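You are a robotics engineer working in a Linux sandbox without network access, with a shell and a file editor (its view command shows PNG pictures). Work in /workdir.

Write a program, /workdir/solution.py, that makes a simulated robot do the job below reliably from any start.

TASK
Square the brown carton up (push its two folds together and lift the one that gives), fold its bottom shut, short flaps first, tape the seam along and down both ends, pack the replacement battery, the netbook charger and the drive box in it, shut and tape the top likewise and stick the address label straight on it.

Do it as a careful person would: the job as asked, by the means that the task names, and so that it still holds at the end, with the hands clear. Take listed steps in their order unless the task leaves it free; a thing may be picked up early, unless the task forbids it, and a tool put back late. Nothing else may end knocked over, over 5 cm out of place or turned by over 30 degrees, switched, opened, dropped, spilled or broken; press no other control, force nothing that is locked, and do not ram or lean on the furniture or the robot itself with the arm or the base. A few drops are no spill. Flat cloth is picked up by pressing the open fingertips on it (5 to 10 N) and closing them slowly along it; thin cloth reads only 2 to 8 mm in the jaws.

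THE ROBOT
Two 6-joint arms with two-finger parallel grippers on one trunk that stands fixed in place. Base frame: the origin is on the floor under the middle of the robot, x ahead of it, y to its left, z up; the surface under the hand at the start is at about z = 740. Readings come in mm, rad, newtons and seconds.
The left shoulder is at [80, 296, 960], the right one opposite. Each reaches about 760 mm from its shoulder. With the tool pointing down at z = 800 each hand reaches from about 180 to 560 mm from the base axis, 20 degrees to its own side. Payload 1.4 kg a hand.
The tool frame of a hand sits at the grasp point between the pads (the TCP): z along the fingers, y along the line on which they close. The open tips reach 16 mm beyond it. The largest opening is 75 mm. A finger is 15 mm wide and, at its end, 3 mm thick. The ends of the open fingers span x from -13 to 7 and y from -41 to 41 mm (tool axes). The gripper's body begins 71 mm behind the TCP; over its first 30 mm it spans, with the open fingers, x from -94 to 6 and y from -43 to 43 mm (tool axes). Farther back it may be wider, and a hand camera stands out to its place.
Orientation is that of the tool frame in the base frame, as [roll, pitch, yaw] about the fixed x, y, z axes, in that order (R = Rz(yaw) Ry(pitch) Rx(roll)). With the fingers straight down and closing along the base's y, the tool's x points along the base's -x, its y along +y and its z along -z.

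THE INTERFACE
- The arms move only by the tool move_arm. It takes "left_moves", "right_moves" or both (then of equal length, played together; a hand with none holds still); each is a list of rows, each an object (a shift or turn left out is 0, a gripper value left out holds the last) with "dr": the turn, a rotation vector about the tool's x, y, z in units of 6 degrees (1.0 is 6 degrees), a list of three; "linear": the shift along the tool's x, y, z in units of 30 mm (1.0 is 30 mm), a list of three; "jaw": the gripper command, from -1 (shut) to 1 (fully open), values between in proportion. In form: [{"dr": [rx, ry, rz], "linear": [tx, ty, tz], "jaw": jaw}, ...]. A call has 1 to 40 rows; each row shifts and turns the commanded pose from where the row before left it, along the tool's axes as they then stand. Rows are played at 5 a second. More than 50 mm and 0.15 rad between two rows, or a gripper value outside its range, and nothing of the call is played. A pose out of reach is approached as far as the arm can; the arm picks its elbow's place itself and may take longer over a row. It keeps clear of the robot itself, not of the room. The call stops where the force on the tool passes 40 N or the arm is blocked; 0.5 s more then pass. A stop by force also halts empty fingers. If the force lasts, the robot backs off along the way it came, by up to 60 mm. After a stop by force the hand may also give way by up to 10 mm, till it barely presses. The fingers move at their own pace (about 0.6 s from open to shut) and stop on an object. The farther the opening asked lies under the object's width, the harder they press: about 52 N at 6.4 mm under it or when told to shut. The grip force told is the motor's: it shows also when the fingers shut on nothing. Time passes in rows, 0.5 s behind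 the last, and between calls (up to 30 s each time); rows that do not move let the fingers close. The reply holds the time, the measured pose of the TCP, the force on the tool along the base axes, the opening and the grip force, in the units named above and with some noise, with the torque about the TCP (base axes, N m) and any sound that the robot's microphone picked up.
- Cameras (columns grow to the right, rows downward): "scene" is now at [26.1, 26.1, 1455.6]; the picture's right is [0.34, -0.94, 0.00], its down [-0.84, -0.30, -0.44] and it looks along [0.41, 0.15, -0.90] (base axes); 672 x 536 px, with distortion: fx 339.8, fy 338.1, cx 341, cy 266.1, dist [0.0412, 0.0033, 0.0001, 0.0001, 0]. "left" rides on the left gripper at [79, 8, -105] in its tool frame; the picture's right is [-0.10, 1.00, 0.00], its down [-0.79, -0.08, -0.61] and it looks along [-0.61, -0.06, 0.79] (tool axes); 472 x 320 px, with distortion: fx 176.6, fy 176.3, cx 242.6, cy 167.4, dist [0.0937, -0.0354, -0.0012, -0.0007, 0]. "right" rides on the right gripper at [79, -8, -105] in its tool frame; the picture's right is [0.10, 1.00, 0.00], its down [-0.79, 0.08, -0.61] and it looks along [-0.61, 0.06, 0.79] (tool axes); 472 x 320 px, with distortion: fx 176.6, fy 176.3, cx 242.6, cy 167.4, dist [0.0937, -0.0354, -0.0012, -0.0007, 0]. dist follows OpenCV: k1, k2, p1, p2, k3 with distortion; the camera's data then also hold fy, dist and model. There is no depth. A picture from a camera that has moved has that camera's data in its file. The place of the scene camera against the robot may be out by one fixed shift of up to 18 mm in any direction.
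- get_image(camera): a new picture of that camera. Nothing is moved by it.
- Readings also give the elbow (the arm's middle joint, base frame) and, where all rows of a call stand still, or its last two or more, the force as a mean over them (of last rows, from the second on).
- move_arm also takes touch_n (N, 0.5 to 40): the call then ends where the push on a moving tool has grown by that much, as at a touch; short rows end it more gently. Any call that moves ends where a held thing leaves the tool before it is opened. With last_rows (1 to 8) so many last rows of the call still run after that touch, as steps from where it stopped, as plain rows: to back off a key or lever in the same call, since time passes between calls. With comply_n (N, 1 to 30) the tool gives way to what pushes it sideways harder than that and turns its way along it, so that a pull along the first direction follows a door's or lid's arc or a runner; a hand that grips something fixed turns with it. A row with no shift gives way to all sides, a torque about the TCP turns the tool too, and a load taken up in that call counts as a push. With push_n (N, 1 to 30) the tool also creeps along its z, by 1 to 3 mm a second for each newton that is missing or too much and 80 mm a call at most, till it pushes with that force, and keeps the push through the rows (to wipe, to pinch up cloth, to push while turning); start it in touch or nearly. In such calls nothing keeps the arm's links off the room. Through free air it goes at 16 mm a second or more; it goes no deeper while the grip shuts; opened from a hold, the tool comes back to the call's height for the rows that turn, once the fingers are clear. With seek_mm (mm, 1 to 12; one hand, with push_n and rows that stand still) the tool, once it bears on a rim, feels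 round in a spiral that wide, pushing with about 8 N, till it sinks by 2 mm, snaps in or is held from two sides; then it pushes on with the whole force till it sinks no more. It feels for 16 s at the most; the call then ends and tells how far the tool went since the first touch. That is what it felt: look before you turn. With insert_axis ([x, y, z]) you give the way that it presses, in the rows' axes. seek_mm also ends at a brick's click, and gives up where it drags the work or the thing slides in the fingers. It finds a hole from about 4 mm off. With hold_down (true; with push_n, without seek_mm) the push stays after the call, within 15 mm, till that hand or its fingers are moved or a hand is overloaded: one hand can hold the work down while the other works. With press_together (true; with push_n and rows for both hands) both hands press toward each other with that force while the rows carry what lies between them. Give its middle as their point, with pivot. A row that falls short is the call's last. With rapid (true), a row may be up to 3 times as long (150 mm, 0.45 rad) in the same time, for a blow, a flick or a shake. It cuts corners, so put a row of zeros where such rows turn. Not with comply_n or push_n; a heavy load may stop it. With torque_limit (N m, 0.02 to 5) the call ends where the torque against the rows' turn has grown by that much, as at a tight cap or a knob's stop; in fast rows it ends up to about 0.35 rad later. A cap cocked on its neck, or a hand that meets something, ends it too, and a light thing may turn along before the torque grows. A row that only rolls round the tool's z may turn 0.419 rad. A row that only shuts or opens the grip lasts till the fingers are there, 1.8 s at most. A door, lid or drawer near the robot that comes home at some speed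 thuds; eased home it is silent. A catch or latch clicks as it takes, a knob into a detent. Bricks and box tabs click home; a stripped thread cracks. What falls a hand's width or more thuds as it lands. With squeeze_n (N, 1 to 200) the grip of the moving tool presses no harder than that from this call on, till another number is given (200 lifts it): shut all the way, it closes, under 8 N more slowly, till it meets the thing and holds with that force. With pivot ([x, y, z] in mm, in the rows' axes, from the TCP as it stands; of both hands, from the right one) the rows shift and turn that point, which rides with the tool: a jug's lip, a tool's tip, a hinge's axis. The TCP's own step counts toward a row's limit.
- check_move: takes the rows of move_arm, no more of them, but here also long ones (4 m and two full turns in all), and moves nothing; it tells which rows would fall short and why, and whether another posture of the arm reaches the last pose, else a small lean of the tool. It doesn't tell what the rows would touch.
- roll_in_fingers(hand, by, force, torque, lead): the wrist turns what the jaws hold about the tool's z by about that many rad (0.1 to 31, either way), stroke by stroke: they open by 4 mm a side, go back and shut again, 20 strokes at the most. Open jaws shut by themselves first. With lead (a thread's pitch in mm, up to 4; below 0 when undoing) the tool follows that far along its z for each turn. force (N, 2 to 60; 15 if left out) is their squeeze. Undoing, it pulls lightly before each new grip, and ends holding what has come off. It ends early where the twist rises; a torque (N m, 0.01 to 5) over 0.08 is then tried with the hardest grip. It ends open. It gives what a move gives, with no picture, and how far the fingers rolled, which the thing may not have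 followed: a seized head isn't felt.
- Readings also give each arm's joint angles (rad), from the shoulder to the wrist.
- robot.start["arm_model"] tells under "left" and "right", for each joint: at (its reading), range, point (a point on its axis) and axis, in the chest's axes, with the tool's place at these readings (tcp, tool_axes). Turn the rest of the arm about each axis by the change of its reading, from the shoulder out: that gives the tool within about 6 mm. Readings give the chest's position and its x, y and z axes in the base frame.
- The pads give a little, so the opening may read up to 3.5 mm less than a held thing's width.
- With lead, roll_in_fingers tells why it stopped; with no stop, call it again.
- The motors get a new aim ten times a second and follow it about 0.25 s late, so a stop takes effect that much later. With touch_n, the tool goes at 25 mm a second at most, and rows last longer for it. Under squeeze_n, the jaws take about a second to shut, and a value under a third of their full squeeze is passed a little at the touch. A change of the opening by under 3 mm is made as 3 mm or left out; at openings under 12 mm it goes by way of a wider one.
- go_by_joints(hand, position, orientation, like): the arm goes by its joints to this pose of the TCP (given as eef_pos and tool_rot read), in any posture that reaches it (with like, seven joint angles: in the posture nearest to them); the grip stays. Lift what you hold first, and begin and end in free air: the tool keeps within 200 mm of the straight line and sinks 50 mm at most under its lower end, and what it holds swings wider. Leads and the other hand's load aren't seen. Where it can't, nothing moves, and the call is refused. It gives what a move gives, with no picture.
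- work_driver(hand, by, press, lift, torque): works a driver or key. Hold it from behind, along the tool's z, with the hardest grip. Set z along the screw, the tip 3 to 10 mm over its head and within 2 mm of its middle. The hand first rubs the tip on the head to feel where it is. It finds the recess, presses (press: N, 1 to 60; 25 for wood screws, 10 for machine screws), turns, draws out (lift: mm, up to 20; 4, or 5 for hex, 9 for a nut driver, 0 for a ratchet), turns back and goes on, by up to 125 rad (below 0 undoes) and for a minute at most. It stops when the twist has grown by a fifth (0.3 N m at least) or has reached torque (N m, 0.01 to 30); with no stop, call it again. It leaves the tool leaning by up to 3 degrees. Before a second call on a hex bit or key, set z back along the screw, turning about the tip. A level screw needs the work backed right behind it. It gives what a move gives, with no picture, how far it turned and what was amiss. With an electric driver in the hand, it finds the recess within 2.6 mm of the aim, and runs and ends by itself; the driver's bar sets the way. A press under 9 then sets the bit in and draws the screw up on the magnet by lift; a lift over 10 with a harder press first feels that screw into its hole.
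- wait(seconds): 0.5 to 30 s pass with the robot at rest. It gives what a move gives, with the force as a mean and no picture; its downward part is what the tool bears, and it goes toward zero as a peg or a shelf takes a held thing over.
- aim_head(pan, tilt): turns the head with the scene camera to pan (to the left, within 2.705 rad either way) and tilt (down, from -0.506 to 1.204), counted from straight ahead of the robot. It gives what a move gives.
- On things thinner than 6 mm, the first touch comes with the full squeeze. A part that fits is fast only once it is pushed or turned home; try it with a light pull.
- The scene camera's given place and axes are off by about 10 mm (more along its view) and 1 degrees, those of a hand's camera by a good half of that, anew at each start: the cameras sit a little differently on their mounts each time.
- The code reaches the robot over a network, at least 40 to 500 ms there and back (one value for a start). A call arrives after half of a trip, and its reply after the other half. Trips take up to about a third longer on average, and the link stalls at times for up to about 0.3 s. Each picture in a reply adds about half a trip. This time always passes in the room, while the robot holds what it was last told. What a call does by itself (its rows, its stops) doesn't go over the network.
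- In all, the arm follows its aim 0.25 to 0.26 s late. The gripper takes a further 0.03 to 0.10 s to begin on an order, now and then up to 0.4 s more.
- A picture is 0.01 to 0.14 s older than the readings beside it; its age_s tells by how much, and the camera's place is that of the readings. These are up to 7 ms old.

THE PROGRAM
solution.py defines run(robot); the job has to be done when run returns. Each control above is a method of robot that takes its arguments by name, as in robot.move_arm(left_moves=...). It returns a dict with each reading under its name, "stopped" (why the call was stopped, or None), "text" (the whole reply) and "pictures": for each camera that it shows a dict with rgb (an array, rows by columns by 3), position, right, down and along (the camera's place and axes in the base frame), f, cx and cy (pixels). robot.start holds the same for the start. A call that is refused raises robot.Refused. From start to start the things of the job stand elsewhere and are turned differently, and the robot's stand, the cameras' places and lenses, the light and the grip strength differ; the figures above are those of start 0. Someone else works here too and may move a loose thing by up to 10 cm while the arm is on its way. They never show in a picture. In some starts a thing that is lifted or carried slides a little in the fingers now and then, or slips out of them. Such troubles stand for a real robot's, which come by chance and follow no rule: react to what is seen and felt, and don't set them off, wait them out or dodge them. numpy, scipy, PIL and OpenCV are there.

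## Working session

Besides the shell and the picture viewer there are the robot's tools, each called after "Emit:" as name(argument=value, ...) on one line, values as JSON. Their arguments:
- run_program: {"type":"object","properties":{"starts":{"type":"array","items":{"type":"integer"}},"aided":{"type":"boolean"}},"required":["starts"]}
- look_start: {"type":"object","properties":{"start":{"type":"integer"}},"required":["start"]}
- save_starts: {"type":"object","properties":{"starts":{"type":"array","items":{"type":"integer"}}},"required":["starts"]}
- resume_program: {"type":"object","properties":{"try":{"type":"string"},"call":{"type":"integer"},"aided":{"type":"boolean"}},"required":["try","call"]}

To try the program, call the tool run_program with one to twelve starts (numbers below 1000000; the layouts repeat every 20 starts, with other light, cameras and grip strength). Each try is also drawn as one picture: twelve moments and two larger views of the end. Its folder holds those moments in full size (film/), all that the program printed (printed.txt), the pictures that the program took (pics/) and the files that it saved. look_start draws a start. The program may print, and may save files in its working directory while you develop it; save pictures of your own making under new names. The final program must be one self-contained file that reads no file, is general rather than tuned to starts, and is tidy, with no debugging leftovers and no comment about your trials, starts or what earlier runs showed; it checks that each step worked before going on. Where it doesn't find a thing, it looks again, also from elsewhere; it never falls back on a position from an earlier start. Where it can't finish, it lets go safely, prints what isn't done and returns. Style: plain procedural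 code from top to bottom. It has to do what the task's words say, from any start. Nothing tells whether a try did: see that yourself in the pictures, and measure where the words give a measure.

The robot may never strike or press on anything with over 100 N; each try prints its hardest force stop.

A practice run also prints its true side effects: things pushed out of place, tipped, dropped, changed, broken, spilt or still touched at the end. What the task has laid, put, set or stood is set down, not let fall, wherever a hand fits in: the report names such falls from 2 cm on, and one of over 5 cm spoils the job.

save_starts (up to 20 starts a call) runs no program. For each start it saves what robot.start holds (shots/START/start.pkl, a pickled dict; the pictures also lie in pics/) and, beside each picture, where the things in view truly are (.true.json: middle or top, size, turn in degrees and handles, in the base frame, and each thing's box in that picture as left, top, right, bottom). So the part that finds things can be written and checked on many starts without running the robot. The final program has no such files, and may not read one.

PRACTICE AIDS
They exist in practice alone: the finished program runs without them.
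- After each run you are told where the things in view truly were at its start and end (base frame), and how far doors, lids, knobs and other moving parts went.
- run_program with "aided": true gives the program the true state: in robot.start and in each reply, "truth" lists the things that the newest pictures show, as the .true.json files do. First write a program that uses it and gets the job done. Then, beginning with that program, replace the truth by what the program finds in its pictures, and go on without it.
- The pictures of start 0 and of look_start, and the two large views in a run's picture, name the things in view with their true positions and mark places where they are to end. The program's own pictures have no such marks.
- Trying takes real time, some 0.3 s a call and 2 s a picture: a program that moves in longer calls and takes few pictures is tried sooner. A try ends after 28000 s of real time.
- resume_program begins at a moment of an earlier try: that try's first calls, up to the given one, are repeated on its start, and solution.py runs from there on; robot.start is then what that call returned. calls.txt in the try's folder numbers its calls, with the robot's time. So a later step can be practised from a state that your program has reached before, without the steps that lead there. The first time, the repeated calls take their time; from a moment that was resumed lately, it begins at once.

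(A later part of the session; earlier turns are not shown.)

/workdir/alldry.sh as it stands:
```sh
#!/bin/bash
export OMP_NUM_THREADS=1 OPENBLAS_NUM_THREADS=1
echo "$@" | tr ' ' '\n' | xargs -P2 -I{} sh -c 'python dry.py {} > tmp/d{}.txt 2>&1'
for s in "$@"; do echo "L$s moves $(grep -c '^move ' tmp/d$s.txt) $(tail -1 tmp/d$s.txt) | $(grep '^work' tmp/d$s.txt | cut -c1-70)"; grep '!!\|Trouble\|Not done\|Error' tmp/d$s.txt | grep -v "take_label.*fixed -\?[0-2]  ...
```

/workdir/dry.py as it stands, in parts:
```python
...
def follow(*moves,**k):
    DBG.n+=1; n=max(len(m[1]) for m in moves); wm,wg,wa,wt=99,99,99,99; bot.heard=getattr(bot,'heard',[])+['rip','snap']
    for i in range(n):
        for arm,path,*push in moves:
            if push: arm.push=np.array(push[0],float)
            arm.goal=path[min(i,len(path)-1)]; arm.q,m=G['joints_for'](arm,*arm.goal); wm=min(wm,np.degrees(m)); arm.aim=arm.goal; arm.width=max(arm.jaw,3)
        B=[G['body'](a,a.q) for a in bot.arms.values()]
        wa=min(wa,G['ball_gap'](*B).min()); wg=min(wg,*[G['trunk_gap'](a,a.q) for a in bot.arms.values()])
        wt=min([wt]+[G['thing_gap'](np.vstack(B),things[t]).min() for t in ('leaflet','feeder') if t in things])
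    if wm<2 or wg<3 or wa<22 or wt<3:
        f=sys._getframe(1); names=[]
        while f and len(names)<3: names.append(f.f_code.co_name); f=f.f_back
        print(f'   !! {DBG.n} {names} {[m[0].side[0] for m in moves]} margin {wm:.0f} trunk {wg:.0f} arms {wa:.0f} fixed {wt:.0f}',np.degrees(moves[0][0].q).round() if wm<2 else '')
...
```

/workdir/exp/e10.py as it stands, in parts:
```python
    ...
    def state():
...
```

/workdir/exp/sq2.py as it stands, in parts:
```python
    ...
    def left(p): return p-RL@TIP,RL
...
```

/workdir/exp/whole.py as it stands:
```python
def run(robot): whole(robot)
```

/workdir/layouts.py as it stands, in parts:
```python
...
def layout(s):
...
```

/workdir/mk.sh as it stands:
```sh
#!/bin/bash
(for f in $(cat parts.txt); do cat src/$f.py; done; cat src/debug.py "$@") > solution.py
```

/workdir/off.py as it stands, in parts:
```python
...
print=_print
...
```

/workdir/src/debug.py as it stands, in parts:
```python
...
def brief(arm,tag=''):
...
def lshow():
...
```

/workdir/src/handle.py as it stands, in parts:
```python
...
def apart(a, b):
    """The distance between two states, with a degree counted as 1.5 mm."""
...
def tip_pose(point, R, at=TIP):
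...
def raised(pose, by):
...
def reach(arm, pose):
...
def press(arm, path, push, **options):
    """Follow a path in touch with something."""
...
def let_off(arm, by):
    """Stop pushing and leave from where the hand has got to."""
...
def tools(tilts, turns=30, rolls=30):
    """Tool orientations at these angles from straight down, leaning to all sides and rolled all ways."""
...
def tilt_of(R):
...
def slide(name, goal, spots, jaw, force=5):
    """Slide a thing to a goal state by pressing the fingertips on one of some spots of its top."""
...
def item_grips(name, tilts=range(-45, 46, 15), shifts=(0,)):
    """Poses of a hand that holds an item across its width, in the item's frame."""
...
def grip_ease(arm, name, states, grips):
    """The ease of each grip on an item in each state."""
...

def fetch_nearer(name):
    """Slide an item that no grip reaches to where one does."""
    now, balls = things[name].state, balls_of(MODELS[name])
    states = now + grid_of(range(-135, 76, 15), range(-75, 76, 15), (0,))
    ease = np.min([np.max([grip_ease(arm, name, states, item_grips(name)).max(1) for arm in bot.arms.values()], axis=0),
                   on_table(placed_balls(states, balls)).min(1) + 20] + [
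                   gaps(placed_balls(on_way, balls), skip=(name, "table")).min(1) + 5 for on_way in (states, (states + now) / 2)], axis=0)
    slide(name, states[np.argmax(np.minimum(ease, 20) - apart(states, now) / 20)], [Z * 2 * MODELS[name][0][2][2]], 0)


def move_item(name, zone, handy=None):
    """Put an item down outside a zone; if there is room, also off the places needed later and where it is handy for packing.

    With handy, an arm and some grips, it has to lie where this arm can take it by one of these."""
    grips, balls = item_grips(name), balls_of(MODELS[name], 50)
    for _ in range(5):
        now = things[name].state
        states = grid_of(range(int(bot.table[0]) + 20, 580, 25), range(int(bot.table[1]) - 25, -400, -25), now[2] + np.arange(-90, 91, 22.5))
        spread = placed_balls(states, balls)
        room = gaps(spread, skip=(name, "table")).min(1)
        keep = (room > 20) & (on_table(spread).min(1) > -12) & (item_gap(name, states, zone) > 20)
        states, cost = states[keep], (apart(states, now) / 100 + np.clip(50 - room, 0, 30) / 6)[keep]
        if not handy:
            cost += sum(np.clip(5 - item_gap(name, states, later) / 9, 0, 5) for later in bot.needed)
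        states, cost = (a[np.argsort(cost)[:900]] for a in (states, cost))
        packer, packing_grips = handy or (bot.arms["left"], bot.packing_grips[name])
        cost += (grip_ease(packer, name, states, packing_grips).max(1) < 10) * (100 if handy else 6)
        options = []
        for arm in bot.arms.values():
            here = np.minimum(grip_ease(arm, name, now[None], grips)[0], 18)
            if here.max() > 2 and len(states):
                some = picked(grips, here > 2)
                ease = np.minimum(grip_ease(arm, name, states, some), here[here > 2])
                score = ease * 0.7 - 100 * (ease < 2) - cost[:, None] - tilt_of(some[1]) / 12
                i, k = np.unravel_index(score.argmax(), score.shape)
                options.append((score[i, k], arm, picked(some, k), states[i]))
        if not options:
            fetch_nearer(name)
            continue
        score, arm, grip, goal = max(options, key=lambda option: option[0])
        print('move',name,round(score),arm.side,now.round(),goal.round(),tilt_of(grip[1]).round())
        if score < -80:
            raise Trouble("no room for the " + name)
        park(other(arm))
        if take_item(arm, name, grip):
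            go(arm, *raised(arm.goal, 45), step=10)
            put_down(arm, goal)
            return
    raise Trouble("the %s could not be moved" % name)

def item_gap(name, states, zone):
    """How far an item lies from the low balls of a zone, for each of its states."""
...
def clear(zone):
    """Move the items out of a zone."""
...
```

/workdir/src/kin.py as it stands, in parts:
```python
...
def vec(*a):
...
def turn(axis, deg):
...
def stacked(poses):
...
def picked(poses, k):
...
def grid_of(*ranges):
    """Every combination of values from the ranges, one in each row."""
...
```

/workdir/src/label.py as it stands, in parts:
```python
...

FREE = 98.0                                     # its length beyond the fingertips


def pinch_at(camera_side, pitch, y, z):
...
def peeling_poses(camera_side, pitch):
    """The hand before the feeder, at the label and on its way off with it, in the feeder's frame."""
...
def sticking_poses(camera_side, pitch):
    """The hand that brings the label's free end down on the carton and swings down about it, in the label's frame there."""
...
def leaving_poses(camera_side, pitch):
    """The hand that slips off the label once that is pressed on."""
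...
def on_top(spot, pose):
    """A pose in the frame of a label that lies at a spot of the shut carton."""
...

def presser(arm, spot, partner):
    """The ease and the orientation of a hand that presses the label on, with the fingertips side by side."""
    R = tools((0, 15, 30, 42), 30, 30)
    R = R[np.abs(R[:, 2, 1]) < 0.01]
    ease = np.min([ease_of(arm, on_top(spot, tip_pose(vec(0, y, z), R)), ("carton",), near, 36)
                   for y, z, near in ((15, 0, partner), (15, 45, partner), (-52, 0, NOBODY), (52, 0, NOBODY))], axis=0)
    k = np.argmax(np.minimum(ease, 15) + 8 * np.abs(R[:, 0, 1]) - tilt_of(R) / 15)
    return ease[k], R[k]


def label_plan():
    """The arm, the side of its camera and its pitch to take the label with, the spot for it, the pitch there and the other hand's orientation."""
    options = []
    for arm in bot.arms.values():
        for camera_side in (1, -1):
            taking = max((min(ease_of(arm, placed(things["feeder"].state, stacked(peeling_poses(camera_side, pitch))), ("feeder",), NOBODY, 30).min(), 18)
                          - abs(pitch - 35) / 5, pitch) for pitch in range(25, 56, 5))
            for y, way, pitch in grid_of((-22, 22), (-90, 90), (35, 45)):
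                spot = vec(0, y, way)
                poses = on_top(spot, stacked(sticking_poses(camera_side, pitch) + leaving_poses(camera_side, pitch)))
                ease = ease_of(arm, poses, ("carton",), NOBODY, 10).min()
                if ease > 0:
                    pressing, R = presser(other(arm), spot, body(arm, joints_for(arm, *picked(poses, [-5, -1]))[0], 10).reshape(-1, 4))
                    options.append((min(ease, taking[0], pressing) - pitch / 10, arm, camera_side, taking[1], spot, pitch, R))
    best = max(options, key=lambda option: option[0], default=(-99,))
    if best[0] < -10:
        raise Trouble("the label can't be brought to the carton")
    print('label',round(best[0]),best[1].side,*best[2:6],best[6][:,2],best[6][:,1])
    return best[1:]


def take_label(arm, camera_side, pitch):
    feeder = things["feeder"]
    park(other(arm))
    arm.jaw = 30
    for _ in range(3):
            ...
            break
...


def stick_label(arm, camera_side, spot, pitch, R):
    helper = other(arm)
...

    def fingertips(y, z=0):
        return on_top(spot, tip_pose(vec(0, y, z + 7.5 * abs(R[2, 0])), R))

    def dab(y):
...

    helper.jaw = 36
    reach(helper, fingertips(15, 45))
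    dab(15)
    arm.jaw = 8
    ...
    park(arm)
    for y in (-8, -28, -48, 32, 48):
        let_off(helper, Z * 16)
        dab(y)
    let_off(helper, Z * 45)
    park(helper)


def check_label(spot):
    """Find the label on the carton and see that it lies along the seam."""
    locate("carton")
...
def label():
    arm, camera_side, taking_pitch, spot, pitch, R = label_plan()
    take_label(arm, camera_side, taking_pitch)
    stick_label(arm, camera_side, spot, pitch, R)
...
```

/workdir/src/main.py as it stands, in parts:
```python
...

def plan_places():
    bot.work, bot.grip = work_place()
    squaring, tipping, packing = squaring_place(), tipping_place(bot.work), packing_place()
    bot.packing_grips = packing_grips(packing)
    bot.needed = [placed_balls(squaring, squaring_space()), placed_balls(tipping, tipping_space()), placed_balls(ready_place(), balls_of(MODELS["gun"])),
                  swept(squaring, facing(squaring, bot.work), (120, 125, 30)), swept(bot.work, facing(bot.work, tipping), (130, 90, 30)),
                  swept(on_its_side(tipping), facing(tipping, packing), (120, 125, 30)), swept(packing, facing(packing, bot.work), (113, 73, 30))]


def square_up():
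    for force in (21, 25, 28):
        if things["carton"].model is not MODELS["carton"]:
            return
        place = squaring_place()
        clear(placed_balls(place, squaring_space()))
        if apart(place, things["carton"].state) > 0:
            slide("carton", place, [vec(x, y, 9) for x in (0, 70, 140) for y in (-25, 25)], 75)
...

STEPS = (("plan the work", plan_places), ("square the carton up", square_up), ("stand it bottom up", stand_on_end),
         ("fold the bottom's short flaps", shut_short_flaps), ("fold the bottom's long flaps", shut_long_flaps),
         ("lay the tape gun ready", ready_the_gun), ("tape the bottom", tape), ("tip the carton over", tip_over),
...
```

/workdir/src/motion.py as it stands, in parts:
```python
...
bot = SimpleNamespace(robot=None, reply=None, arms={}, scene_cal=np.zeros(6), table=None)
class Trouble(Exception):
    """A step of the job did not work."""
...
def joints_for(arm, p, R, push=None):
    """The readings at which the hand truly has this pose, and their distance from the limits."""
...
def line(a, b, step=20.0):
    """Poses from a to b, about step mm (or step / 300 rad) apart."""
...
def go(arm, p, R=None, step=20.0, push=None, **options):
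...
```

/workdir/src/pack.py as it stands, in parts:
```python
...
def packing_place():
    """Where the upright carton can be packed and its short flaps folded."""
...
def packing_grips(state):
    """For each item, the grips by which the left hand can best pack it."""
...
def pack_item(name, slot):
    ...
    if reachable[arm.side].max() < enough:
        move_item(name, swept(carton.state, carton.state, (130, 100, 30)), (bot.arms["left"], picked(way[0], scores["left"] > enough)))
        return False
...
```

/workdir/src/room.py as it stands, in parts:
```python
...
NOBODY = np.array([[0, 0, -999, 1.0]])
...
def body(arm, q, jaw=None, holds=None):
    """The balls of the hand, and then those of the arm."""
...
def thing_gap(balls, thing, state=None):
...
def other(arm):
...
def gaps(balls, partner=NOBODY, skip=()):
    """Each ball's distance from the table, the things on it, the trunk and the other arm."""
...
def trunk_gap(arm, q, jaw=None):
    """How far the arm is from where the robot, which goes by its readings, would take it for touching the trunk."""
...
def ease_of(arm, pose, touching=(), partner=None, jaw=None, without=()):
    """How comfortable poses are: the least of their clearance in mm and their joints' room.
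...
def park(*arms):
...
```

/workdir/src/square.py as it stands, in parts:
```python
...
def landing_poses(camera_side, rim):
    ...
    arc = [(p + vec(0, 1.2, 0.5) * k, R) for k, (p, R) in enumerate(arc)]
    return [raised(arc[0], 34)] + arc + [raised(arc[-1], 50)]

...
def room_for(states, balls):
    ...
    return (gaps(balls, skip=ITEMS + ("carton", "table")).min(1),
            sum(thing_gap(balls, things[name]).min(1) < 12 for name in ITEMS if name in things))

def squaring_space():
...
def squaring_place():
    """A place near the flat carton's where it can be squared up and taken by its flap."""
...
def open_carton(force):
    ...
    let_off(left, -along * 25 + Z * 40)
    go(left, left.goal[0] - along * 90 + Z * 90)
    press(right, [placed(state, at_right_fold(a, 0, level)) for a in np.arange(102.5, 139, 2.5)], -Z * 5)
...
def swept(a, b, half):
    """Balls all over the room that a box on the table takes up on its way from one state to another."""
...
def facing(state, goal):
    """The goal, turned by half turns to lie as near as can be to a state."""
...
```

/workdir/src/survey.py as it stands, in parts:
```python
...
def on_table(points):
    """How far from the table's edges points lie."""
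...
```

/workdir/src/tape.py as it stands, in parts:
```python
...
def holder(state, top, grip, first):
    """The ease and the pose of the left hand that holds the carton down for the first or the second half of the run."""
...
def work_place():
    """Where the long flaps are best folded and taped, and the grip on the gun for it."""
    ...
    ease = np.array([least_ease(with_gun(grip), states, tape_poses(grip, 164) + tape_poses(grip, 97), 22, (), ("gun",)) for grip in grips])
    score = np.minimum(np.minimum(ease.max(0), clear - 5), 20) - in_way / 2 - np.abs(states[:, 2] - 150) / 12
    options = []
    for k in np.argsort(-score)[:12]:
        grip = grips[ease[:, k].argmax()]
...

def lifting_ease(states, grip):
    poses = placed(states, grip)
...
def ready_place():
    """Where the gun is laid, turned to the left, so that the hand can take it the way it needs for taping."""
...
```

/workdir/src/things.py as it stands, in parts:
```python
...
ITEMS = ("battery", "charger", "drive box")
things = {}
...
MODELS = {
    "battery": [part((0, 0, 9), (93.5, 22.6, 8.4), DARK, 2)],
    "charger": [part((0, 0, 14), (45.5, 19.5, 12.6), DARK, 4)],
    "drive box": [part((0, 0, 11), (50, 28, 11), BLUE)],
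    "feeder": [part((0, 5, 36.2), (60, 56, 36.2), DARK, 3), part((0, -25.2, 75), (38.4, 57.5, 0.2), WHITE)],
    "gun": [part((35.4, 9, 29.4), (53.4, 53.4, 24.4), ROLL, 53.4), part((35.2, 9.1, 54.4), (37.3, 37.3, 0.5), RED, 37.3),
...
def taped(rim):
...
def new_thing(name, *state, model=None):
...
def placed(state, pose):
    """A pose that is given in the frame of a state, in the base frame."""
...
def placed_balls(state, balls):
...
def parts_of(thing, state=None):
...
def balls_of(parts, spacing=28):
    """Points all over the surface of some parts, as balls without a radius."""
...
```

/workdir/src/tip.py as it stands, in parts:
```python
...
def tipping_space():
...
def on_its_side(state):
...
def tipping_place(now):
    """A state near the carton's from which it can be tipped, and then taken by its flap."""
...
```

```bash
cd /workdir; export OMP_NUM_THREADS=1 OPENBLAS_NUM_THREADS=1; grep -v "^ *[(\[0-9]" tmp/d12.txt | cut -c1-150 | head -40; head -20 tmp/d17.txt | cut -c1-200; cat > t46.py <<'E'
from off import *
exec(open('layouts.py').read()); layout(4)
for n in ITEMS+('gun',): del things[n]
for st in ((440,0,150),(440,-60,150),(440,80,165),(400,0,120),(400,0,90),(440,0,180)):
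    new_thing('carton',*st,model=taped(94)); print(st)
    for arm in bot.arms.values():
        for camera_side in (1, -1):
            taking = max((min(ease_of(arm, placed(things["feeder"].state, stacked(peeling_poses(camera_side, pitch))), ("feeder",), NOBODY, 30).min(), 18), pitch) for pitch in range(25, 56, 5))
            for y, way, pitch in grid_of((-22, 22), (-90, 90), (35, 45,55)):
                spot = vec(0, y, way)
                poses = on_top(spot, stacked(sticking_poses(camera_side, pitch) + leaving_poses(camera_side, pitch)))
                e=ease_of(arm, poses, ("carton",), NOBODY, 10); ease=e.min()
                if ease > 0:
                    pr=[presser(other(arm), spot, body(arm, joints_for(arm, *picked(poses, k))[0], 10).reshape(-1,4))[0] for k in ([-5],[-5,-1])]
                    print('   ',arm.side,camera_side,y,way,pitch,'take %d stick %d press %d %d'%(taking[0],ease,*pr))
E
python t46.py
```

```text
===== 0 plan the work t None
work [425.  80. 165.] [ 7.8 22.6  6.4] 37.646024620326656 14.914134214898404
tipping [385. 120. 335.] score 6 way 2 tools 14
ready [ 367.4 -346.4   -1.3] [ 337.4 -376.4   38.7] 22.038452908204984 [38.7]
===== 1 square the carton up t None
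===== 2 stand it bottom up t None
landing -5.750249028039775 left -1 [390.  40. -90.]
landing 14.884891004585697 left -1 [370.  60. -90.]
move drive box 5 left [535.  99.  94.] [275. 467.   4.] 30.0
take drive box left 55.0
===== 3 fold the bottom's short flaps t None
tools 30 [ 5.  0. -9.] [-9.  0. -5.] [-5. -0. -9.] [ 9.  0. -5.]
===== 4 fold the bottom's long flaps t None
drag [370.  60. -90.] [425.  80. -15.] left -1.0 -1.0 -20.0 0.0 111 10
move charger 0 left [340. 243.  72.] [400. 442.  94.] 30.0
take charger left 38.0
tools 26 [ 4. -6. -7.] [-6. -7.  4.] [ 0.  7. -7.] [ 9. -4. -4.]
===== 5 lay the tape gun ready t None
ready [ 367.4 -346.4   -1.3] [ 337.4 -376.4   38.7] 22.038452908204984 [38.7]
take gun right 21.5
===== 6 tape the bottom t None
take gun right 21.5
===== 7 tip the carton over t None
tipping [385.2 119.9 335. ] score 9 way 0 tools 14
tipping [385.2 119.9 335. ] score 15 way 0 tools 14
===== 8 stand it upright t None
landing 32.32247782589607 left -1 [400.  80. 255.]
Trouble: the battery could not be moved
landing 32.32247782589607 left -1 [400.  80. 255.]
Trouble: the battery could not be moved
landing 32.32247782589607 left -1 [400.  80. 255.]
Trouble: the battery could not be moved
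Not done 8 stand it upright
dry end, calls 359 cpu 184
(205, np.float64(331.9171790957019)) {'leaflet': array([769.,  72., -90.]), 'feeder': array([ 632., -240.,  -90.]), 'gun': array([ 419., -456.,   10.]), 'carton': array([377., -78., -90.]), 'drive box
===== 0 plan the work t None
work [455.  60. 155.] [14.9 29.  19. ] 84.37652401630012 14.374033244887201
tipping [395.  80. 175.] score 8 way 0 tools 28
ready [ 419.  -456.1    9.9] [ 419.  -456.1   39.9] 26.679187075128567 [57.6]
===== 1 square the carton up t None
===== 2 stand it bottom up t None
landing 13.507836304183801 right 1 [390. -20. -75.]
Trouble: the charger is out of reach
landing 13.507836304183801 right 1 [390. -20. -75.]
Trouble: the charger is out of reach
landing 13.507836304183801 right 1 [390. -20. -75.]
Trouble: the charger is out of reach
Not done 2 stand it bottom up
dry end, calls 24 cpu 65
(440, 0, 150)
    left 1 -22.0 90.0 35.0 take -56 stick 29 press 6 6
    left 1 -22.0 90.0 45.0 take -56 stick 40 press 4 4
    left 1 -22.0 90.0 55.0 take -56 stick 40 press 3 3
    left 1 22.0 90.0 35.0 take -56 stick 29 press 15 15
    left 1 22.0 90.0 45.0 take -56 stick 30 press 13 13
    left 1 22.0 90.0 55.0 take -56 stick 30 press 11 11
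    left -1 -22.0 90.0 35.0 take -107 stick 29 press 6 6
    left -1 -22.0 90.0 45.0 take -107 stick 40 press 4 4
    left -1 -22.0 90.0 55.0 take -107 stick 52 press 3 3
    left -1 22.0 90.0 35.0 take -107 stick 29 press 15 15
    left -1 22.0 90.0 45.0 take -107 stick 40 press 13 13
    left -1 22.0 90.0 55.0 take -107 stick 52 press 11 11
    right 1 22.0 90.0 35.0 take 18 stick 22 press -4 -10
    right 1 22.0 90.0 45.0 take 18 stick 17 press -11 -18
    right 1 22.0 90.0 55.0 take 18 stick 3 press -36 -37
(440, -60, 150)
    left 1 -22.0 90.0 35.0 take -56 stick 29 press 12 12
    left 1 -22.0 90.0 45.0 take -56 stick 30 press 12 12
    left 1 -22.0 90.0 55.0 take -56 stick 29 press 4 4
    left 1 22.0 90.0 35.0 take -56 stick 24 press 13 13
    left 1 22.0 90.0 45.0 take -56 stick 21 press 13 13
    left 1 22.0 90.0 55.0 take -56 stick 20 press 11 11
    left -1 -22.0 90.0 35.0 take -107 stick 29 press 12 12
    left -1 -22.0 90.0 45.0 take -107 stick 40 press 12 12
    left -1 -22.0 90.0 55.0 take -107 stick 52 press 4 4
    left -1 22.0 90.0 35.0 take -107 stick 29 press 13 13
    left -1 22.0 90.0 45.0 take -107 stick 40 press 13 13
    left -1 22.0 90.0 55.0 take -107 stick 52 press 11 11
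    right 1 -22.0 90.0 35.0 take 18 stick 29 press -4 -12
    right 1 -22.0 90.0 45.0 take 18 stick 26 press -17 -20
    right 1 -22.0 90.0 55.0 take 18 stick 10 press -42 -42
    right 1 22.0 90.0 35.0 take 18 stick 29 press -4 -11
    right 1 22.0 90.0 45.0 take 18 stick 40 press -16 -20
    right 1 22.0 90.0 55.0 take 18 stick 28 press -38 -38
(440, 80, 165)
    left 1 -22.0 90.0 35.0 take -56 stick 14 press 2 2
    left 1 -22.0 90.0 45.0 take -56 stick 28 press 2 2
    left 1 -22.0 90.0 55.0 take -56 stick 27 press 2 2
    left 1 22.0 90.0 35.0 take -56 stick 18 press 6 6
    left 1 22.0 90.0 45.0 take -56 stick 15 press 4 4
    left 1 22.0 90.0 55.0 take -56 stick 15 press 3 3
    left -1 -22.0 90.0 35.0 take -107 stick 28 press 2 2
    left -1 -22.0 90.0 45.0 take -107 stick 40 press 2 2
    left -1 -22.0 90.0 55.0 take -107 stick 51 press 2 2
    left -1 22.0 90.0 35.0 take -107 stick 29 press 6 6
    left -1 22.0 90.0 45.0 take -107 stick 40 press 5 5
    left -1 22.0 90.0 55.0 take -107 stick 51 press 3 3
    right 1 22.0 90.0 35.0 take 18 stick 29 press 3 -4
    right 1 22.0 90.0 45.0 take 18 stick 13 press -1 -1
(400, 0, 120)
    left 1 -22.0 90.0 35.0 take -56 stick 29 press 22 22
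    left 1 -22.0 90.0 45.0 take -56 stick 40 press 23 23
    left 1 -22.0 90.0 55.0 take -56 stick 51 press 22 22
    left 1 22.0 90.0 35.0 take -56 stick 29 press 24 24
    left 1 22.0 90.0 45.0 take -56 stick 40 press 23 23
    left 1 22.0 90.0 55.0 take -56 stick 51 press 21 21
    left -1 -22.0 90.0 35.0 take -107 stick 12 press 22 22
    left -1 -22.0 90.0 45.0 take -107 stick 8 press 23 23
    left -1 -22.0 90.0 55.0 take -107 stick 7 press 21 21
    left -1 22.0 90.0 35.0 take -107 stick 19 press 23 23
    left -1 22.0 90.0 45.0 take -107 stick 20 press 23 23
    left -1 22.0 90.0 55.0 take -107 stick 19 press 21 21
(400, 0, 90)
    left 1 -22.0 90.0 35.0 take -56 stick 29 press 25 25
    left 1 -22.0 90.0 45.0 take -56 stick 40 press 23 23
    left 1 -22.0 90.0 55.0 take -56 stick 36 press 16 16
    left 1 22.0 90.0 35.0 take -56 stick 29 press 25 25
    left 1 22.0 90.0 45.0 take -56 stick 40 press 23 23
    left 1 22.0 90.0 55.0 take -56 stick 48 press 15 15
    right -1 -22.0 -90.0 35.0 take 18 stick 29 press 25 25
    right -1 -22.0 -90.0 45.0 take 18 stick 40 press 23 23
    right -1 -22.0 -90.0 55.0 take 18 stick 36 press 16 16
    right -1 22.0 -90.0 35.0 take 18 stick 29 press 25 25
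    right -1 22.0 -90.0 45.0 take 18 stick 40 press 23 23
    right -1 22.0 -90.0 55.0 take 18 stick 48 press 15 15
(440, 0, 180)
    left -1 -22.0 90.0 35.0 take -107 stick 29 press 0 0
    left -1 -22.0 90.0 45.0 take -107 stick 40 press -3 -3
    left -1 -22.0 90.0 55.0 take -107 stick 51 press -7 -7
    left -1 22.0 90.0 35.0 take -107 stick 29 press 5 5
    left -1 22.0 90.0 45.0 take -107 stick 40 press 3 3
    left -1 22.0 90.0 55.0 take -107 stick 41 press 1 1
    right 1 -22.0 90.0 35.0 take 18 stick 29 press 5 5
    right 1 -22.0 90.0 45.0 take 18 stick 40 press 3 3
    right 1 -22.0 90.0 55.0 take 18 stick 41 press 1 1
    right 1 22.0 90.0 35.0 take 18 stick 29 press 0 0
    right 1 22.0 90.0 45.0 take 18 stick 40 press -3 -3
    right 1 22.0 90.0 55.0 take 18 stick 51 press -7 -7
```

```bash
cd /workdir; export OMP_NUM_THREADS=1 OPENBLAS_NUM_THREADS=1; cat > t47.py <<'E'
from off import *
exec(open('layouts.py').read()); layout(12); del things['carton'],things['charger']
G=item_grips('battery'); st=things['battery'].state; print(st)
P=placed(st,G); q,m=joints_for(L,*P)
print(np.c_[np.degrees(q),np.degrees(m),trunk_gap(L,q,65),gaps(body(L,q,65),skip=('table','battery')).min(1),grip_ease(L,'battery',st[None],G)[0]].round())
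E
python t47.py
```

```text
[250.3 350.8 176.6]
[[  -7.   58.   98.   69.   97.   -7.   19.   76.   76.    6.]
 [  -8.   44.  113.   53.   96.  -10.   35.   60.   60.   34.]
 [  -9.   30.  128.   37.   93.  -12.   47.   23.   23.   18.]
 [ -12.   18.  143.   20.   90.  -15.   32.  -12.  -12.  -17.]
 [ -15.    6.  157.    2.   85.  -18.   18.  -38.  -38.  -43.]
 [ -21.   -1.  171.  -18.   78.  -21.    4.  -70.  -70.  -75.]
 [ -30.   12.  184.  -56.   67.  -25.   -9.  -60.  -60.  -63.]
 [  -9.   39.  118.   68.   99.  171.  -53.   57.   75. -131.]
 [ -11.   26.  133.   51.   97.  167.  -49.   31.   45. -126.]
 [ -15.   13.  148.   34.   95.  163.  -45.    7.   14. -119.]
 [ -20.    4.  162.   14.   90.  157.  -39.  -13.  -12. -108.]
 [ -29.    1.  175.  -10.   82.  149.  -31.  -33.  -33.  -97.]
 [ -42.   32.  185.  -60.   69.  139.  -21.  -51.  -51.  -82.]
 [ -59.   87.  183. -115.   51.  127.  -27.  -73.  -73.  -91.]]
```

```bash
cd /workdir; cat > ed.py <<'E'
def sub(f,a,b,n=1):
    f='src/'+f+'.py'; s=open(f).read(); assert s.count(a)>=1,(f,a); open(f,'w').write(s.replace(a,b) if n==0 else s.replace(a,b,n))
def between(f,a,b,new):
    f='src/'+f+'.py'; s=open(f).read(); i=s.index(a); j=s.index(b,i) if b else len(s); open(f,'w').write(s[:i]+new+s[j:])
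E
python - <<'E'
from ed import *
between('handle','def move_item','        options = []','''def hindrance(name, states):
    """How much an item lies in the way of later steps, for each of its states."""
    return sum(np.clip(5 - item_gap(name, states, zone) / 9, 0, 5) for zone in bot.needed)


def move_item(name, zone, handy=None):
    """Put an item down outside a zone; if there is room, also off the places needed later and where it is handy for packing.

    With handy, some grips, it has to lie where the left hand can take it by one of these."""
    grips, balls = item_grips(name), balls_of(MODELS[name], 50)
    for _ in range(5):
        now = things[name].state
        states = grid_of(range(int(bot.table[0]) + 20, 580, 25), range(int(bot.table[1]) - 25, -400, -25), now[2] + np.arange(-90, 91, 22.5))
        spread = placed_balls(states, balls)
        room = gaps(spread, skip=(name, "table")).min(1)
        keep = (room > 20) & (on_table(spread).min(1) > -12) & (item_gap(name, states, zone) > 20)
        states, cost = states[keep], (apart(states, now) / 100 + np.clip(50 - room, 0, 30) / 6)[keep]
        if not handy:
            cost += hindrance(name, states)
        states, cost = (a[np.argsort(cost)[:1200]] for a in (states, cost))
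        cost += (grip_ease(bot.arms["left"], name, states, handy or bot.packing_grips[name]).max(1) < 10) * (100 if handy else 6)
''')
sub('handle','''            fetch_nearer(name)
''','''            print('fetch',name,now,len(states))
            fetch_nearer(name)
''')
sub('pack','(bot.arms["left"], picked(way[0], scores["left"] > enough)))','picked(way[0], scores["left"] > enough))')
sub('main','''def square_up():''','''def make_room():
    """Move the items that lie where the carton will be needed, while all are still easy to get at."""
    for name in sorted(ITEMS, key=lambda name: -things[name].state[1]):
        if min(item_gap(name, things[name].state[None], zone)[0] for zone in bot.needed) < 10:
            move_item(name, bot.needed[0])


def square_up():''')
sub('main','''(("plan the work", plan_places), ("square the carton up", square_up), ("stand it bottom up", stand_on_end),
''','''(("plan the work", plan_places), ("make room", make_room), ("square the carton up", square_up), ("stand it bottom up", stand_on_end),
''')
sub('label','((15, 0, partner), (15, 45, partner),','((36, 0, partner), (36, 45, partner),')
sub('label','''fingertips(15, 45))
    dab(15)''','''fingertips(36, 45))
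    dab(36)''')
sub('label','(-8, -28, -48, 32, 48)','(14, -8, -28, -48, 50)')
sub('label','''    let_off(helper, Z * 45)
''','''    let_off(helper, Z * 35 - X * 15)
''')
sub('square','''    return [raised(arc[0], 34)] + arc + [raised(arc[-1], 50)]''','''    return [raised(arc[0], 34)] + arc + [(arc[-1][0] + Z * 42, turn(X, 12) @ arc[-1][1])]''')
sub('square','go(left, left.goal[0] - along * 90 + Z * 90)','go(left, left.goal[0] - along * 90 + Z * 70 - X * 40)')
sub('tape','np.abs(states[:, 2] - 150) / 12','np.abs(states[:, 2] - 150 - states[:, 1].clip(0) / 6) / 12')
sub('tape','np.argsort(-score)[:12]','np.argsort(-score)[:16]')
E
sed -i 's/if wm<2 or wg<3/if wm<-4 or wg<3/' dry.py; ./mk.sh exp/whole.py; time ./alldry.sh 2 4 9 11 12 17
```

```text
L2 moves 3 dry end, calls 415 cpu 145 | work [455.   0. 150.] [ 8.6 25.3 23.2] 25.39830072224987 15.5396627492
Trouble: the label can't be brought to the carton
Trouble: the label can't be brought to the carton
Trouble: the label can't be brought to the carton
Not done 15 stick the label on
L4 moves 5 dry end, calls 445 cpu 147 | work [440. -20. 150.] [ 4.1 28.6 19.3] 46.98047442060444 16.4069659422
Trouble: the label can't be brought to the carton
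Trouble: the label can't be brought to the carton
Trouble: the label can't be brought to the carton
Not done 15 stick the label on
L9 moves 6 dry end, calls 483 cpu 97 | work [470.  60. 160.] [11.1 35.1 34.3] 66.28559053582221 18.9777665902
L11 moves 5 dry end, calls 473 cpu 122 | work [425. -60. 150.] [-54.   21.4   6. ] 127.83917916110613 13.877367
L12 moves 3 dry end, calls 463 cpu 112 | work [425.  80. 165.] [ 7.8 22.6  6.4] 37.646024620326656 14.914134214
   !! 431 ['take_label', 'label', 'attempt'] ['l'] margin 53 trunk 99 arms 99 fixed 3 
L17 moves 4 dry end, calls 458 cpu 111 | work [455.  60. 160.] [10.1 34.7 22.8] 86.38592934137533 17.4106124931
real	6m21.230s
user	11m29.042s
sys	0m37.495s
```

```bash
cd /workdir; export OMP_NUM_THREADS=1 OPENBLAS_NUM_THREADS=1; python - <<'E'
from ed import *
between('label','def presser','def label_plan','''def fingertips(spot, R, y, z=0):
    return on_top(spot, tip_pose(vec(0, y, z) + Z * 7.5 * np.abs(R[..., 2, :1]), R))


def pinner(arm, spot, partner):
    """The ease and the orientation of the hand that pins the label's free end down while the other lets go of it."""
    R = tools((0, 15, 30, 45, 55), 20, 30)
    ease = np.minimum(*[ease_of(arm, fingertips(spot, R, PIN, z), ("carton",), partner, 0) for z in (0, 45)])
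    k = np.argmax(np.minimum(ease, 15) - tilt_of(R) / 15)
    return ease[k], R[k]


def presser(spot):
    """The arm that presses the label on, and its orientation with the fingertips side by side."""
    R, options = tools((0, 15, 30, 42), 30, 30), []
    R = R[np.abs(R[:, 2, 1]) < 0.01]
    for arm in bot.arms.values():
        ease = np.min([ease_of(arm, fingertips(spot, R, y, z), ("carton",), NOBODY, 36) for y in (-48, 48) for z in (0, 35)], axis=0)
        score = np.minimum(ease, 15) + 8 * np.abs(R[:, 0, 1]) - tilt_of(R) / 15
        options.append((score.max(), arm, R[score.argmax()]))
    return max(options, key=lambda option: option[0])[1:]


''')
sub('label','pressing, R = presser(other(arm)','pressing, R = pinner(other(arm)')
sub('label','''# its length beyond the fingertips
''','''# its length beyond the fingertips
PIN = 30.0
''')
between('label','''
    def fingertips(y, z=0):''','def check_label','''    helper.jaw = 0
    reach(helper, fingertips(spot, R, PIN, 45))
    dab(helper, spot, R, PIN)
    arm.jaw = 8
    off = [on_top(spot, pose) for pose in leaving_poses(camera_side, pitch)]
    follow((arm, [raised(arc[-1], z) for z in (1, 2, 3)] + sum((line(a, b, 4) for a, b in zip(off, off[1:])), [])), learn=False); lshow()
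    park(arm)
    let_off(helper, Z * 35)


def press_label(spot):
    arm, R = presser(spot)
    park(other(arm))
    arm.jaw = 36
    reach(arm, fingertips(spot, R, 12, 35))
    for y in (12, -10, -30, -48, 30, 48):
        dab(arm, spot, R, y)
        let_off(arm, Z * 16)
    go(arm, *raised(arm.goal, 20))


''')
sub('label','def stick_label(','''def dab(arm, spot, R, y):
    go(arm, *fingertips(spot, R, y, 16), step=8)
    go(arm, *fingertips(spot, R, y, 2), step=6, learn=False)
    press(arm, [fingertips(spot, R, y)] * 3, -Z * 8); brief(arm)


def stick_label(''')
sub('label','''    check_label(spot)
''','''    press_label(spot)
    check_label(spot)
''')
E
cat > t46.py <<'E'
from off import *
exec(open('layouts.py').read())
for l in (4,12):
  layout(l)
  for n in ITEMS+('gun',): del things[n]
  for st in ((440,0,150),(455,0,150),(440,-20,147),(425,-60,150),(440,80,165),(470,60,160),(500,60,155)):
    new_thing('carton',*st,model=taped(94)); t=time.time()
    try: p=label_plan(); a,Q=presser(p[3]); print(st,a.side,round(time.time()-t,1))
    except Trouble: print(st,'no')
E
python t46.py
```

```text
label 1 right 1 35 [ 0. 22. 90.] 35.0 [ 0.7  0.2 -0.7] [0.  0.9 0.4]
(440, 0, 150) right 1.1
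label -3 right 1 35 [ 0. 22. 90.] 35.0 [ 0.3  0.4 -0.9] [-0.4 -0.7 -0.5]
(455, 0, 150) right 1.0
label -3 right 1 35 [ 0. 22. 90.] 35.0 [ 0.3  0.4 -0.9] [-0.4 -0.7 -0.5]
(440, -20, 147) right 1.1
label 8 right 1 50 [ 0. 22. 90.] 35.0 [ 0.8  0.3 -0.6] [-0.3  0.9  0. ]
(425, -60, 150) right 1.4
label 13 right 1 35 [ 0. 22. 90.] 35.0 [ 0.7  0.2 -0.7] [-0.3  0.9  0. ]
(440, 80, 165) left 1.1
label 8 right 1 35 [ 0. 22. 90.] 35.0 [ 0.8  0.3 -0.6] [-0.3  0.9  0. ]
(470, 60, 160) left 0.9
(500, 60, 155) no
label -7 left -1 35 [  0. -22.  90.] 35.0 [-0.2  0.2 -1. ] [-0.2 -1.  -0.1]
(440, 0, 150) right 0.9
label -3 left -1 35 [  0. -22.  90.] 35.0 [-0.3  0.  -1. ] [ 0.5 -0.9 -0.1]
(455, 0, 150) right 0.9
(440, -20, 147) no
(425, -60, 150) no
label 14 left -1 35 [  0. -22.  90.] 35.0 [-0.2  0.1 -1. ] [-0.6  0.8  0.2]
(440, 80, 165) left 0.8
label 14 left -1 35 [ 0. 22. 90.] 35.0 [-0.   0.3 -1. ] [-0.6  0.7  0.2]
(470, 60, 160) left 0.9
label 14 left -1 35 [  0. -22.  90.] 35.0 [-0.7  0.  -0.7] [-0.4 -0.9  0.4]
(500, 60, 155) left 0.8
```

```bash
cd /workdir; export OMP_NUM_THREADS=1 OPENBLAS_NUM_THREADS=1; python - <<'E'
from ed import *
between('tape','''    options = []
    for k in np.argsort(-score)''','def lifting_ease','''    options, flat = [], things["carton"]
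    for _ in range(40):
        k = score.argmax()
        grip = grips[ease[:, k].argmax()]
        new_thing("carton", *states[k], model=taped(94))
        rest = min([label_plan()[0] + 5] + [holder(states[k], top, grip, first)[0] for first in (True, False) for top in (164, 97)])
        options.append((min(ease[:, k].max(), clear[k], rest, 14) - len(options) / 20, states[k], grip,ease[:,k],clear[k],rest))
        score = score - (14 - min(rest, 14)) * np.exp(-apart(states, states[k]) / 25) / 2 - 99 * (apart(states, states[k]) == 0)
        if options[-1][0] > 12:
            break
    things["carton"] = flat
    print('work',len(options),*[max(options, key=lambda option: option[0])[i] for i in (1,3,4,5)])
    return max(options, key=lambda option: option[0])[1:3]


''')
between('label','''    best = max(options, key=lambda option: option[0], default''','def take_label','''    return max(options, key=lambda option: option[0], default=(-99,))


''')
sub('label','"""The arm, the side of its camera','"""The ease, the arm, the side of its camera')
sub('label','''    arm, camera_side, taking_pitch, spot, pitch, R = label_plan()
''','''    if label_plan()[0] < -3:
        slide("carton", facing(things["carton"].state, bot.work), [Z * 97], 75, 10)
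    ease, *plan = label_plan()
    if ease < -10:
        raise Trouble("the label can't be brought to the carton")
    arm, camera_side, taking_pitch, spot, pitch, R = plan
    print('label',round(ease),arm.side,*plan[1:5],R[:,2],R[:,1])
''')
sub('label','("feeder",), NOBODY, 30).min()','("feeder",), NOBODY, 30, ITEMS).min()')
E
cat > t46.py <<'E'
from off import *
exec(open('layouts.py').read())
for l in (0,1,2,4,5,6,9,11,12,13,17):
  layout(l); t=time.time(); print(l,end=' '); work_place(); print('     %.0f s'%(time.time()-t))
E
python t46.py | paste - -
```

```text
0 work 1 [425. 120. 170.] [10.9 25.1  7.2] 65.85964119796206 13.919909530509848	     8 s
1 work 5 [440. 100. 165.] [12.3 27.6 12.2] 138.78330072025506 13.979413327126267	     14 s
2 work 2 [440. 100. 165.] [12.3 25.1 12.2] 47.15904132210001 13.979413327126267	     9 s
4 work 1 [425. -60. 150.] [-54.   21.4   6. ] 54.08596986868658 12.613938816152029	     8 s
5 work 1 [440.  60. 160.] [ 9.3 28.1 11.5] 53.012194510389115 18.09652837407471	     7 s
6 work 3 [425. 120. 170.] [10.9 25.1  7.2] 138.21005888312965 13.919909530509848	     11 s
9 work 4 [455. 100. 170.] [ 9.  32.7 20.6] 87.84128220251272 15.508046266803245	     14 s
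11 work 6 [425.  80. 165.] [ 7.8 22.6  6.4] 134.1359510706548 14.914134214898404	     18 s
12 work 1 [425.  80. 165.] [ 7.8 22.6  6.4] 37.646024620326656 14.914134214898404	     10 s
13 work 1 [425.  80. 165.] [ 7.8 22.6  6.4] 55.47397128823445 14.914134214898404	     9 s
17 work 1 [440.  60. 160.] [ 9.3 28.1 11.5] 101.38501054775713 12.953193984392541	     10 s
```

```bash
cd /workdir; export OMP_NUM_THREADS=1 OPENBLAS_NUM_THREADS=1; python - <<'E'
from ed import *
sub('tape','states[:, 1].clip(0) / 6) / 12','states[:, 1].clip(0) / 6) / 12\n    score -= (states[:, 1] + 350 - bot.table[1]).clip(0) / 30')
E
python t46.py | paste - -; ./mk.sh exp/whole.py; ./alldry.sh 6 2; grep '^move\|^fetch\|=====' tmp/d6.txt | cut -c1-110
```

```text
0 work 1 [425. 120. 170.] [10.9 25.1  7.2] 65.85964119796206 13.919909530509848	     9 s
1 work 5 [440. 100. 165.] [12.3 27.6 12.2] 138.78330072025506 13.979413327126267	     16 s
2 work 2 [425. -20. 160.] [-56.4  20.9  11.4] 30.64825880731695 15.342632857937886	     11 s
4 work 1 [425. -60. 150.] [-54.   21.4   6. ] 54.08596986868658 12.613938816152029	     9 s
5 work 1 [440.  40. 155.] [10.4 22.8  8.6] 33.14679408565144 16.711318447547768	     9 s
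6 work 3 [425. -60. 150.] [-54.   21.4   6. ] 118.82824522796732 12.613938816152029	     14 s
9 work 5 [425. -60. 150.] [-54.   21.4   6. ] 108.46693896595677 12.613938816152029	     16 s
11 work 4 [425. -60. 150.] [-54.   21.4   6. ] 127.83917916110613 12.613938816152029	     14 s
12 work 1 [425.  80. 165.] [ 7.8 22.6  6.4] 37.646024620326656 14.914134214898404	     8 s
13 work 1 [440.  20. 155.] [ 6.7 21.9 14. ] 32.36696030662269 18.538902812530026	     9 s
17 work 1 [425. -60. 150.] [-54.   20.8   6. ] 66.53005529327865 12.613938816152029	     9 s
L6 moves 8 dry end, calls 266 cpu 119 | work 3 [425. -60. 150.] [-54.   21.4   6. ] 118.82824522796732 12.6139
Trouble: no room for the battery
Trouble: no room for the battery
Trouble: no room for the battery
Not done 10 pack it
L2 moves 3 dry end, calls 458 cpu 126 | work 2 [425. -20. 160.] [-56.4  20.9  11.4] 30.64825880731695 15.34263
===== 0 plan the work t None
===== 1 make room t None
move battery 3 left [512. 214.  33.] [258. 177.  78.] 0.0
move drive box -8 right [589.  69.  74.] [508. 202.  52.] 45.0
move charger -8 right [636. -62. 162.] [383. 227. 252.] 45.0
===== 2 square the carton up t None
===== 3 stand it bottom up t None
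===== 4 fold the bottom's short flaps t None
===== 5 fold the bottom's long flaps t None
===== 6 lay the tape gun ready t None
===== 7 tape the bottom t None
===== 8 tip the carton over t None
===== 9 stand it upright t None
move battery -5 right [258. 177.  78.] [ 383. -348.   11.] 15.0
fetch drive box [508.  202.   51.8] 242
move drive box -1 left [463. 217.  52.] [258. 227.  52.] 15.0
===== 10 pack it t None
move battery -87 right [ 383. -348.   11.] [ 383. -348.   11.] 0.0
move battery -87 right [ 383. -348.   11.] [ 383. -348.   11.] 0.0
move battery -87 right [ 383. -348.   11.] [ 383. -348.   11.] 0.0
```

```bash
cd /workdir; export OMP_NUM_THREADS=1 OPENBLAS_NUM_THREADS=1; python - <<'E'
from ed import *
sub('handle','''        cost += (grip_ease(bot.arms["left"], name, states, handy or bot.packing_grips[name]).max(1) < 10) * (100 if handy else 6)
''','''        for some, price in ((handy or bot.packing_grips[name], 40 if handy else 5), (grips, 40 if handy else 8)):
            cost += (grip_ease(bot.arms["left"], name, states, some).max(1) < 10) * price
''')
sub('handle','''    With handy, some grips, it has to lie where the left hand can take it by one of these."""''','''    With handy, some grips, it goes where the left hand can take it by one of these, or else at all."""''')
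sub('handle','if score < -80:','if score < -70:')
between('main','def plan_places','def make_room','''def plan_places():
    """Choose the places for the work as if the items were not there; they are moved out of the way."""
    real = dict(things)
    for name in ITEMS:
        del things[name]
    bot.work, bot.grip = work_place()
    squaring, gun = squaring_place(), new_thing("gun", *ready_place())
    tipping, packing = tipping_place(bot.work), packing_place()
    bot.packing_grips = packing_grips(packing)
    bot.needed = [placed_balls(squaring, squaring_space()), placed_balls(tipping, tipping_space()), balls_of(parts_of(gun)),
                  swept(squaring, facing(squaring, bot.work), (120, 125, 30)), swept(bot.work, facing(bot.work, tipping), (130, 90, 30)),
                  swept(on_its_side(tipping), facing(tipping, packing), (120, 125, 30)), swept(packing, facing(packing, bot.work), (113, 73, 30))]
    things.update(real)


''')
E
./mk.sh exp/whole.py; ./alldry.sh 6 11; grep -h '^move\|^fetch\|=====\|^tipping\|^landing' tmp/d6.txt tmp/d11.txt | cut -c1-90 | grep -v "===== \(2\|4\|5\|6\|7\|1[1-5]\)"
```

```text
L6 moves 0 TypeError: 'int' object is not subscriptable | work 3 [425. -60. 150.] [-54.   21.4   6. ] 118.82824522796732 12.6139
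TypeError: 'int' object is not subscriptable
L11 moves 0 TypeError: 'int' object is not subscriptable | work 4 [425. -60. 150.] [-54.   21.4   6. ] 127.83917916110613 12.6139
TypeError: 'int' object is not subscriptable
===== 0 plan the work t None
===== 0 plan the work t None
```

```bash
cd /workdir; export OMP_NUM_THREADS=1 OPENBLAS_NUM_THREADS=1; python - <<'E'
from ed import *
sub('square','sum(thing_gap(balls, things[name]).min(1) < 12 for name in ITEMS if name in things))','sum((thing_gap(balls, things[name]).min(1) < 12 for name in ITEMS if name in things), np.zeros(len(states))))')
E
./mk.sh exp/whole.py; ./alldry.sh 6 11; grep -h '^move\|^fetch\|=====\|^tipping\|^landing' tmp/d6.txt tmp/d11.txt | cut -c1-90 | grep -v "===== \(2\|4\|5\|6\|7\|1[1-5]\)"
```

```text
L6 moves 7 dry end, calls 241 cpu 129 | work 3 [425. -60. 150.] [-54.   21.4   6. ] 118.82824522796732 12.6139
Trouble: no room for the drive box
Trouble: no room for the drive box
Trouble: no room for the drive box
Not done 9 stand it upright
L11 moves 6 dry end, calls 488 cpu 107 | work 4 [425. -60. 150.] [-54.   21.4   6. ] 127.83917916110613 12.6139
===== 0 plan the work t None
tipping [385. -60. 320.] score 9 way 0 tools 14
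===== 1 make room t None
move battery 10 left [512. 214.  33.] [308. 227.  11.] 0.0
move drive box -8 right [589.  69.  74.] [508. 202.  52.] 45.0
move charger -8 right [636. -62. 162.] [258. 102. 252.] 45.0
===== 3 stand it bottom up t None
landing 14.234239679101481 right 1 [410. -80. -90.]
===== 8 tip the carton over t None
tipping [ 385.2 -100.1  320. ] score 9 way 0 tools 14
tipping [ 385.2 -100.1  320. ] score 15 way 0 tools 14
===== 9 stand it upright t None
landing 15.03945109220167 right 1 [390. -20. 270.]
move charger 1 right [258. 102. 252.] [ 258. -273.  274.] 0.0
fetch drive box [508.  202.   51.8] 552
move drive box -177 left [463. 217.  52.] [ 358. -248.   74.] 15.0
landing 15.03945109220167 right 1 [390. -20. 270.]
move drive box -177 left [463. 217.  52.] [ 358. -248.   74.] 15.0
landing 15.03945109220167 right 1 [390. -20. 270.]
move drive box -177 left [463. 217.  52.] [ 358. -248.   74.] 15.0
===== 0 plan the work t None
tipping [385. -60. 320.] score 9 way 0 tools 14
===== 1 make room t None
move battery 10 left [400. 261.  96.] [325. 241.   6.] 0.0
move drive box 3 left [544. 186. 164.] [ 275. -259.   96.] 30.0
move charger 7 right [453.  53. 150.] [250. 116.  82.] 0.0
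===== 3 stand it bottom up t None
landing 14.234239679101481 right 1 [410. -80. -90.]
move drive box 4 right [ 275. -259.   96.] [ 275. -309.   96.] 30.0
===== 8 tip the carton over t None
tipping [385.2 -60.1 320. ] score 9 way 0 tools 14
tipping [385.2 -60.1 320. ] score 15 way 0 tools 14
===== 9 stand it upright t None
landing 13.374962861932499 right -1 [410. -20. 285.]
move charger 5 right [250. 116.  82.] [250. 141.  82.] 15.0
===== 10 pack it t None
move drive box 12 right [ 275. -309.   96.] [ 275. -259.   96.] 0.0
```

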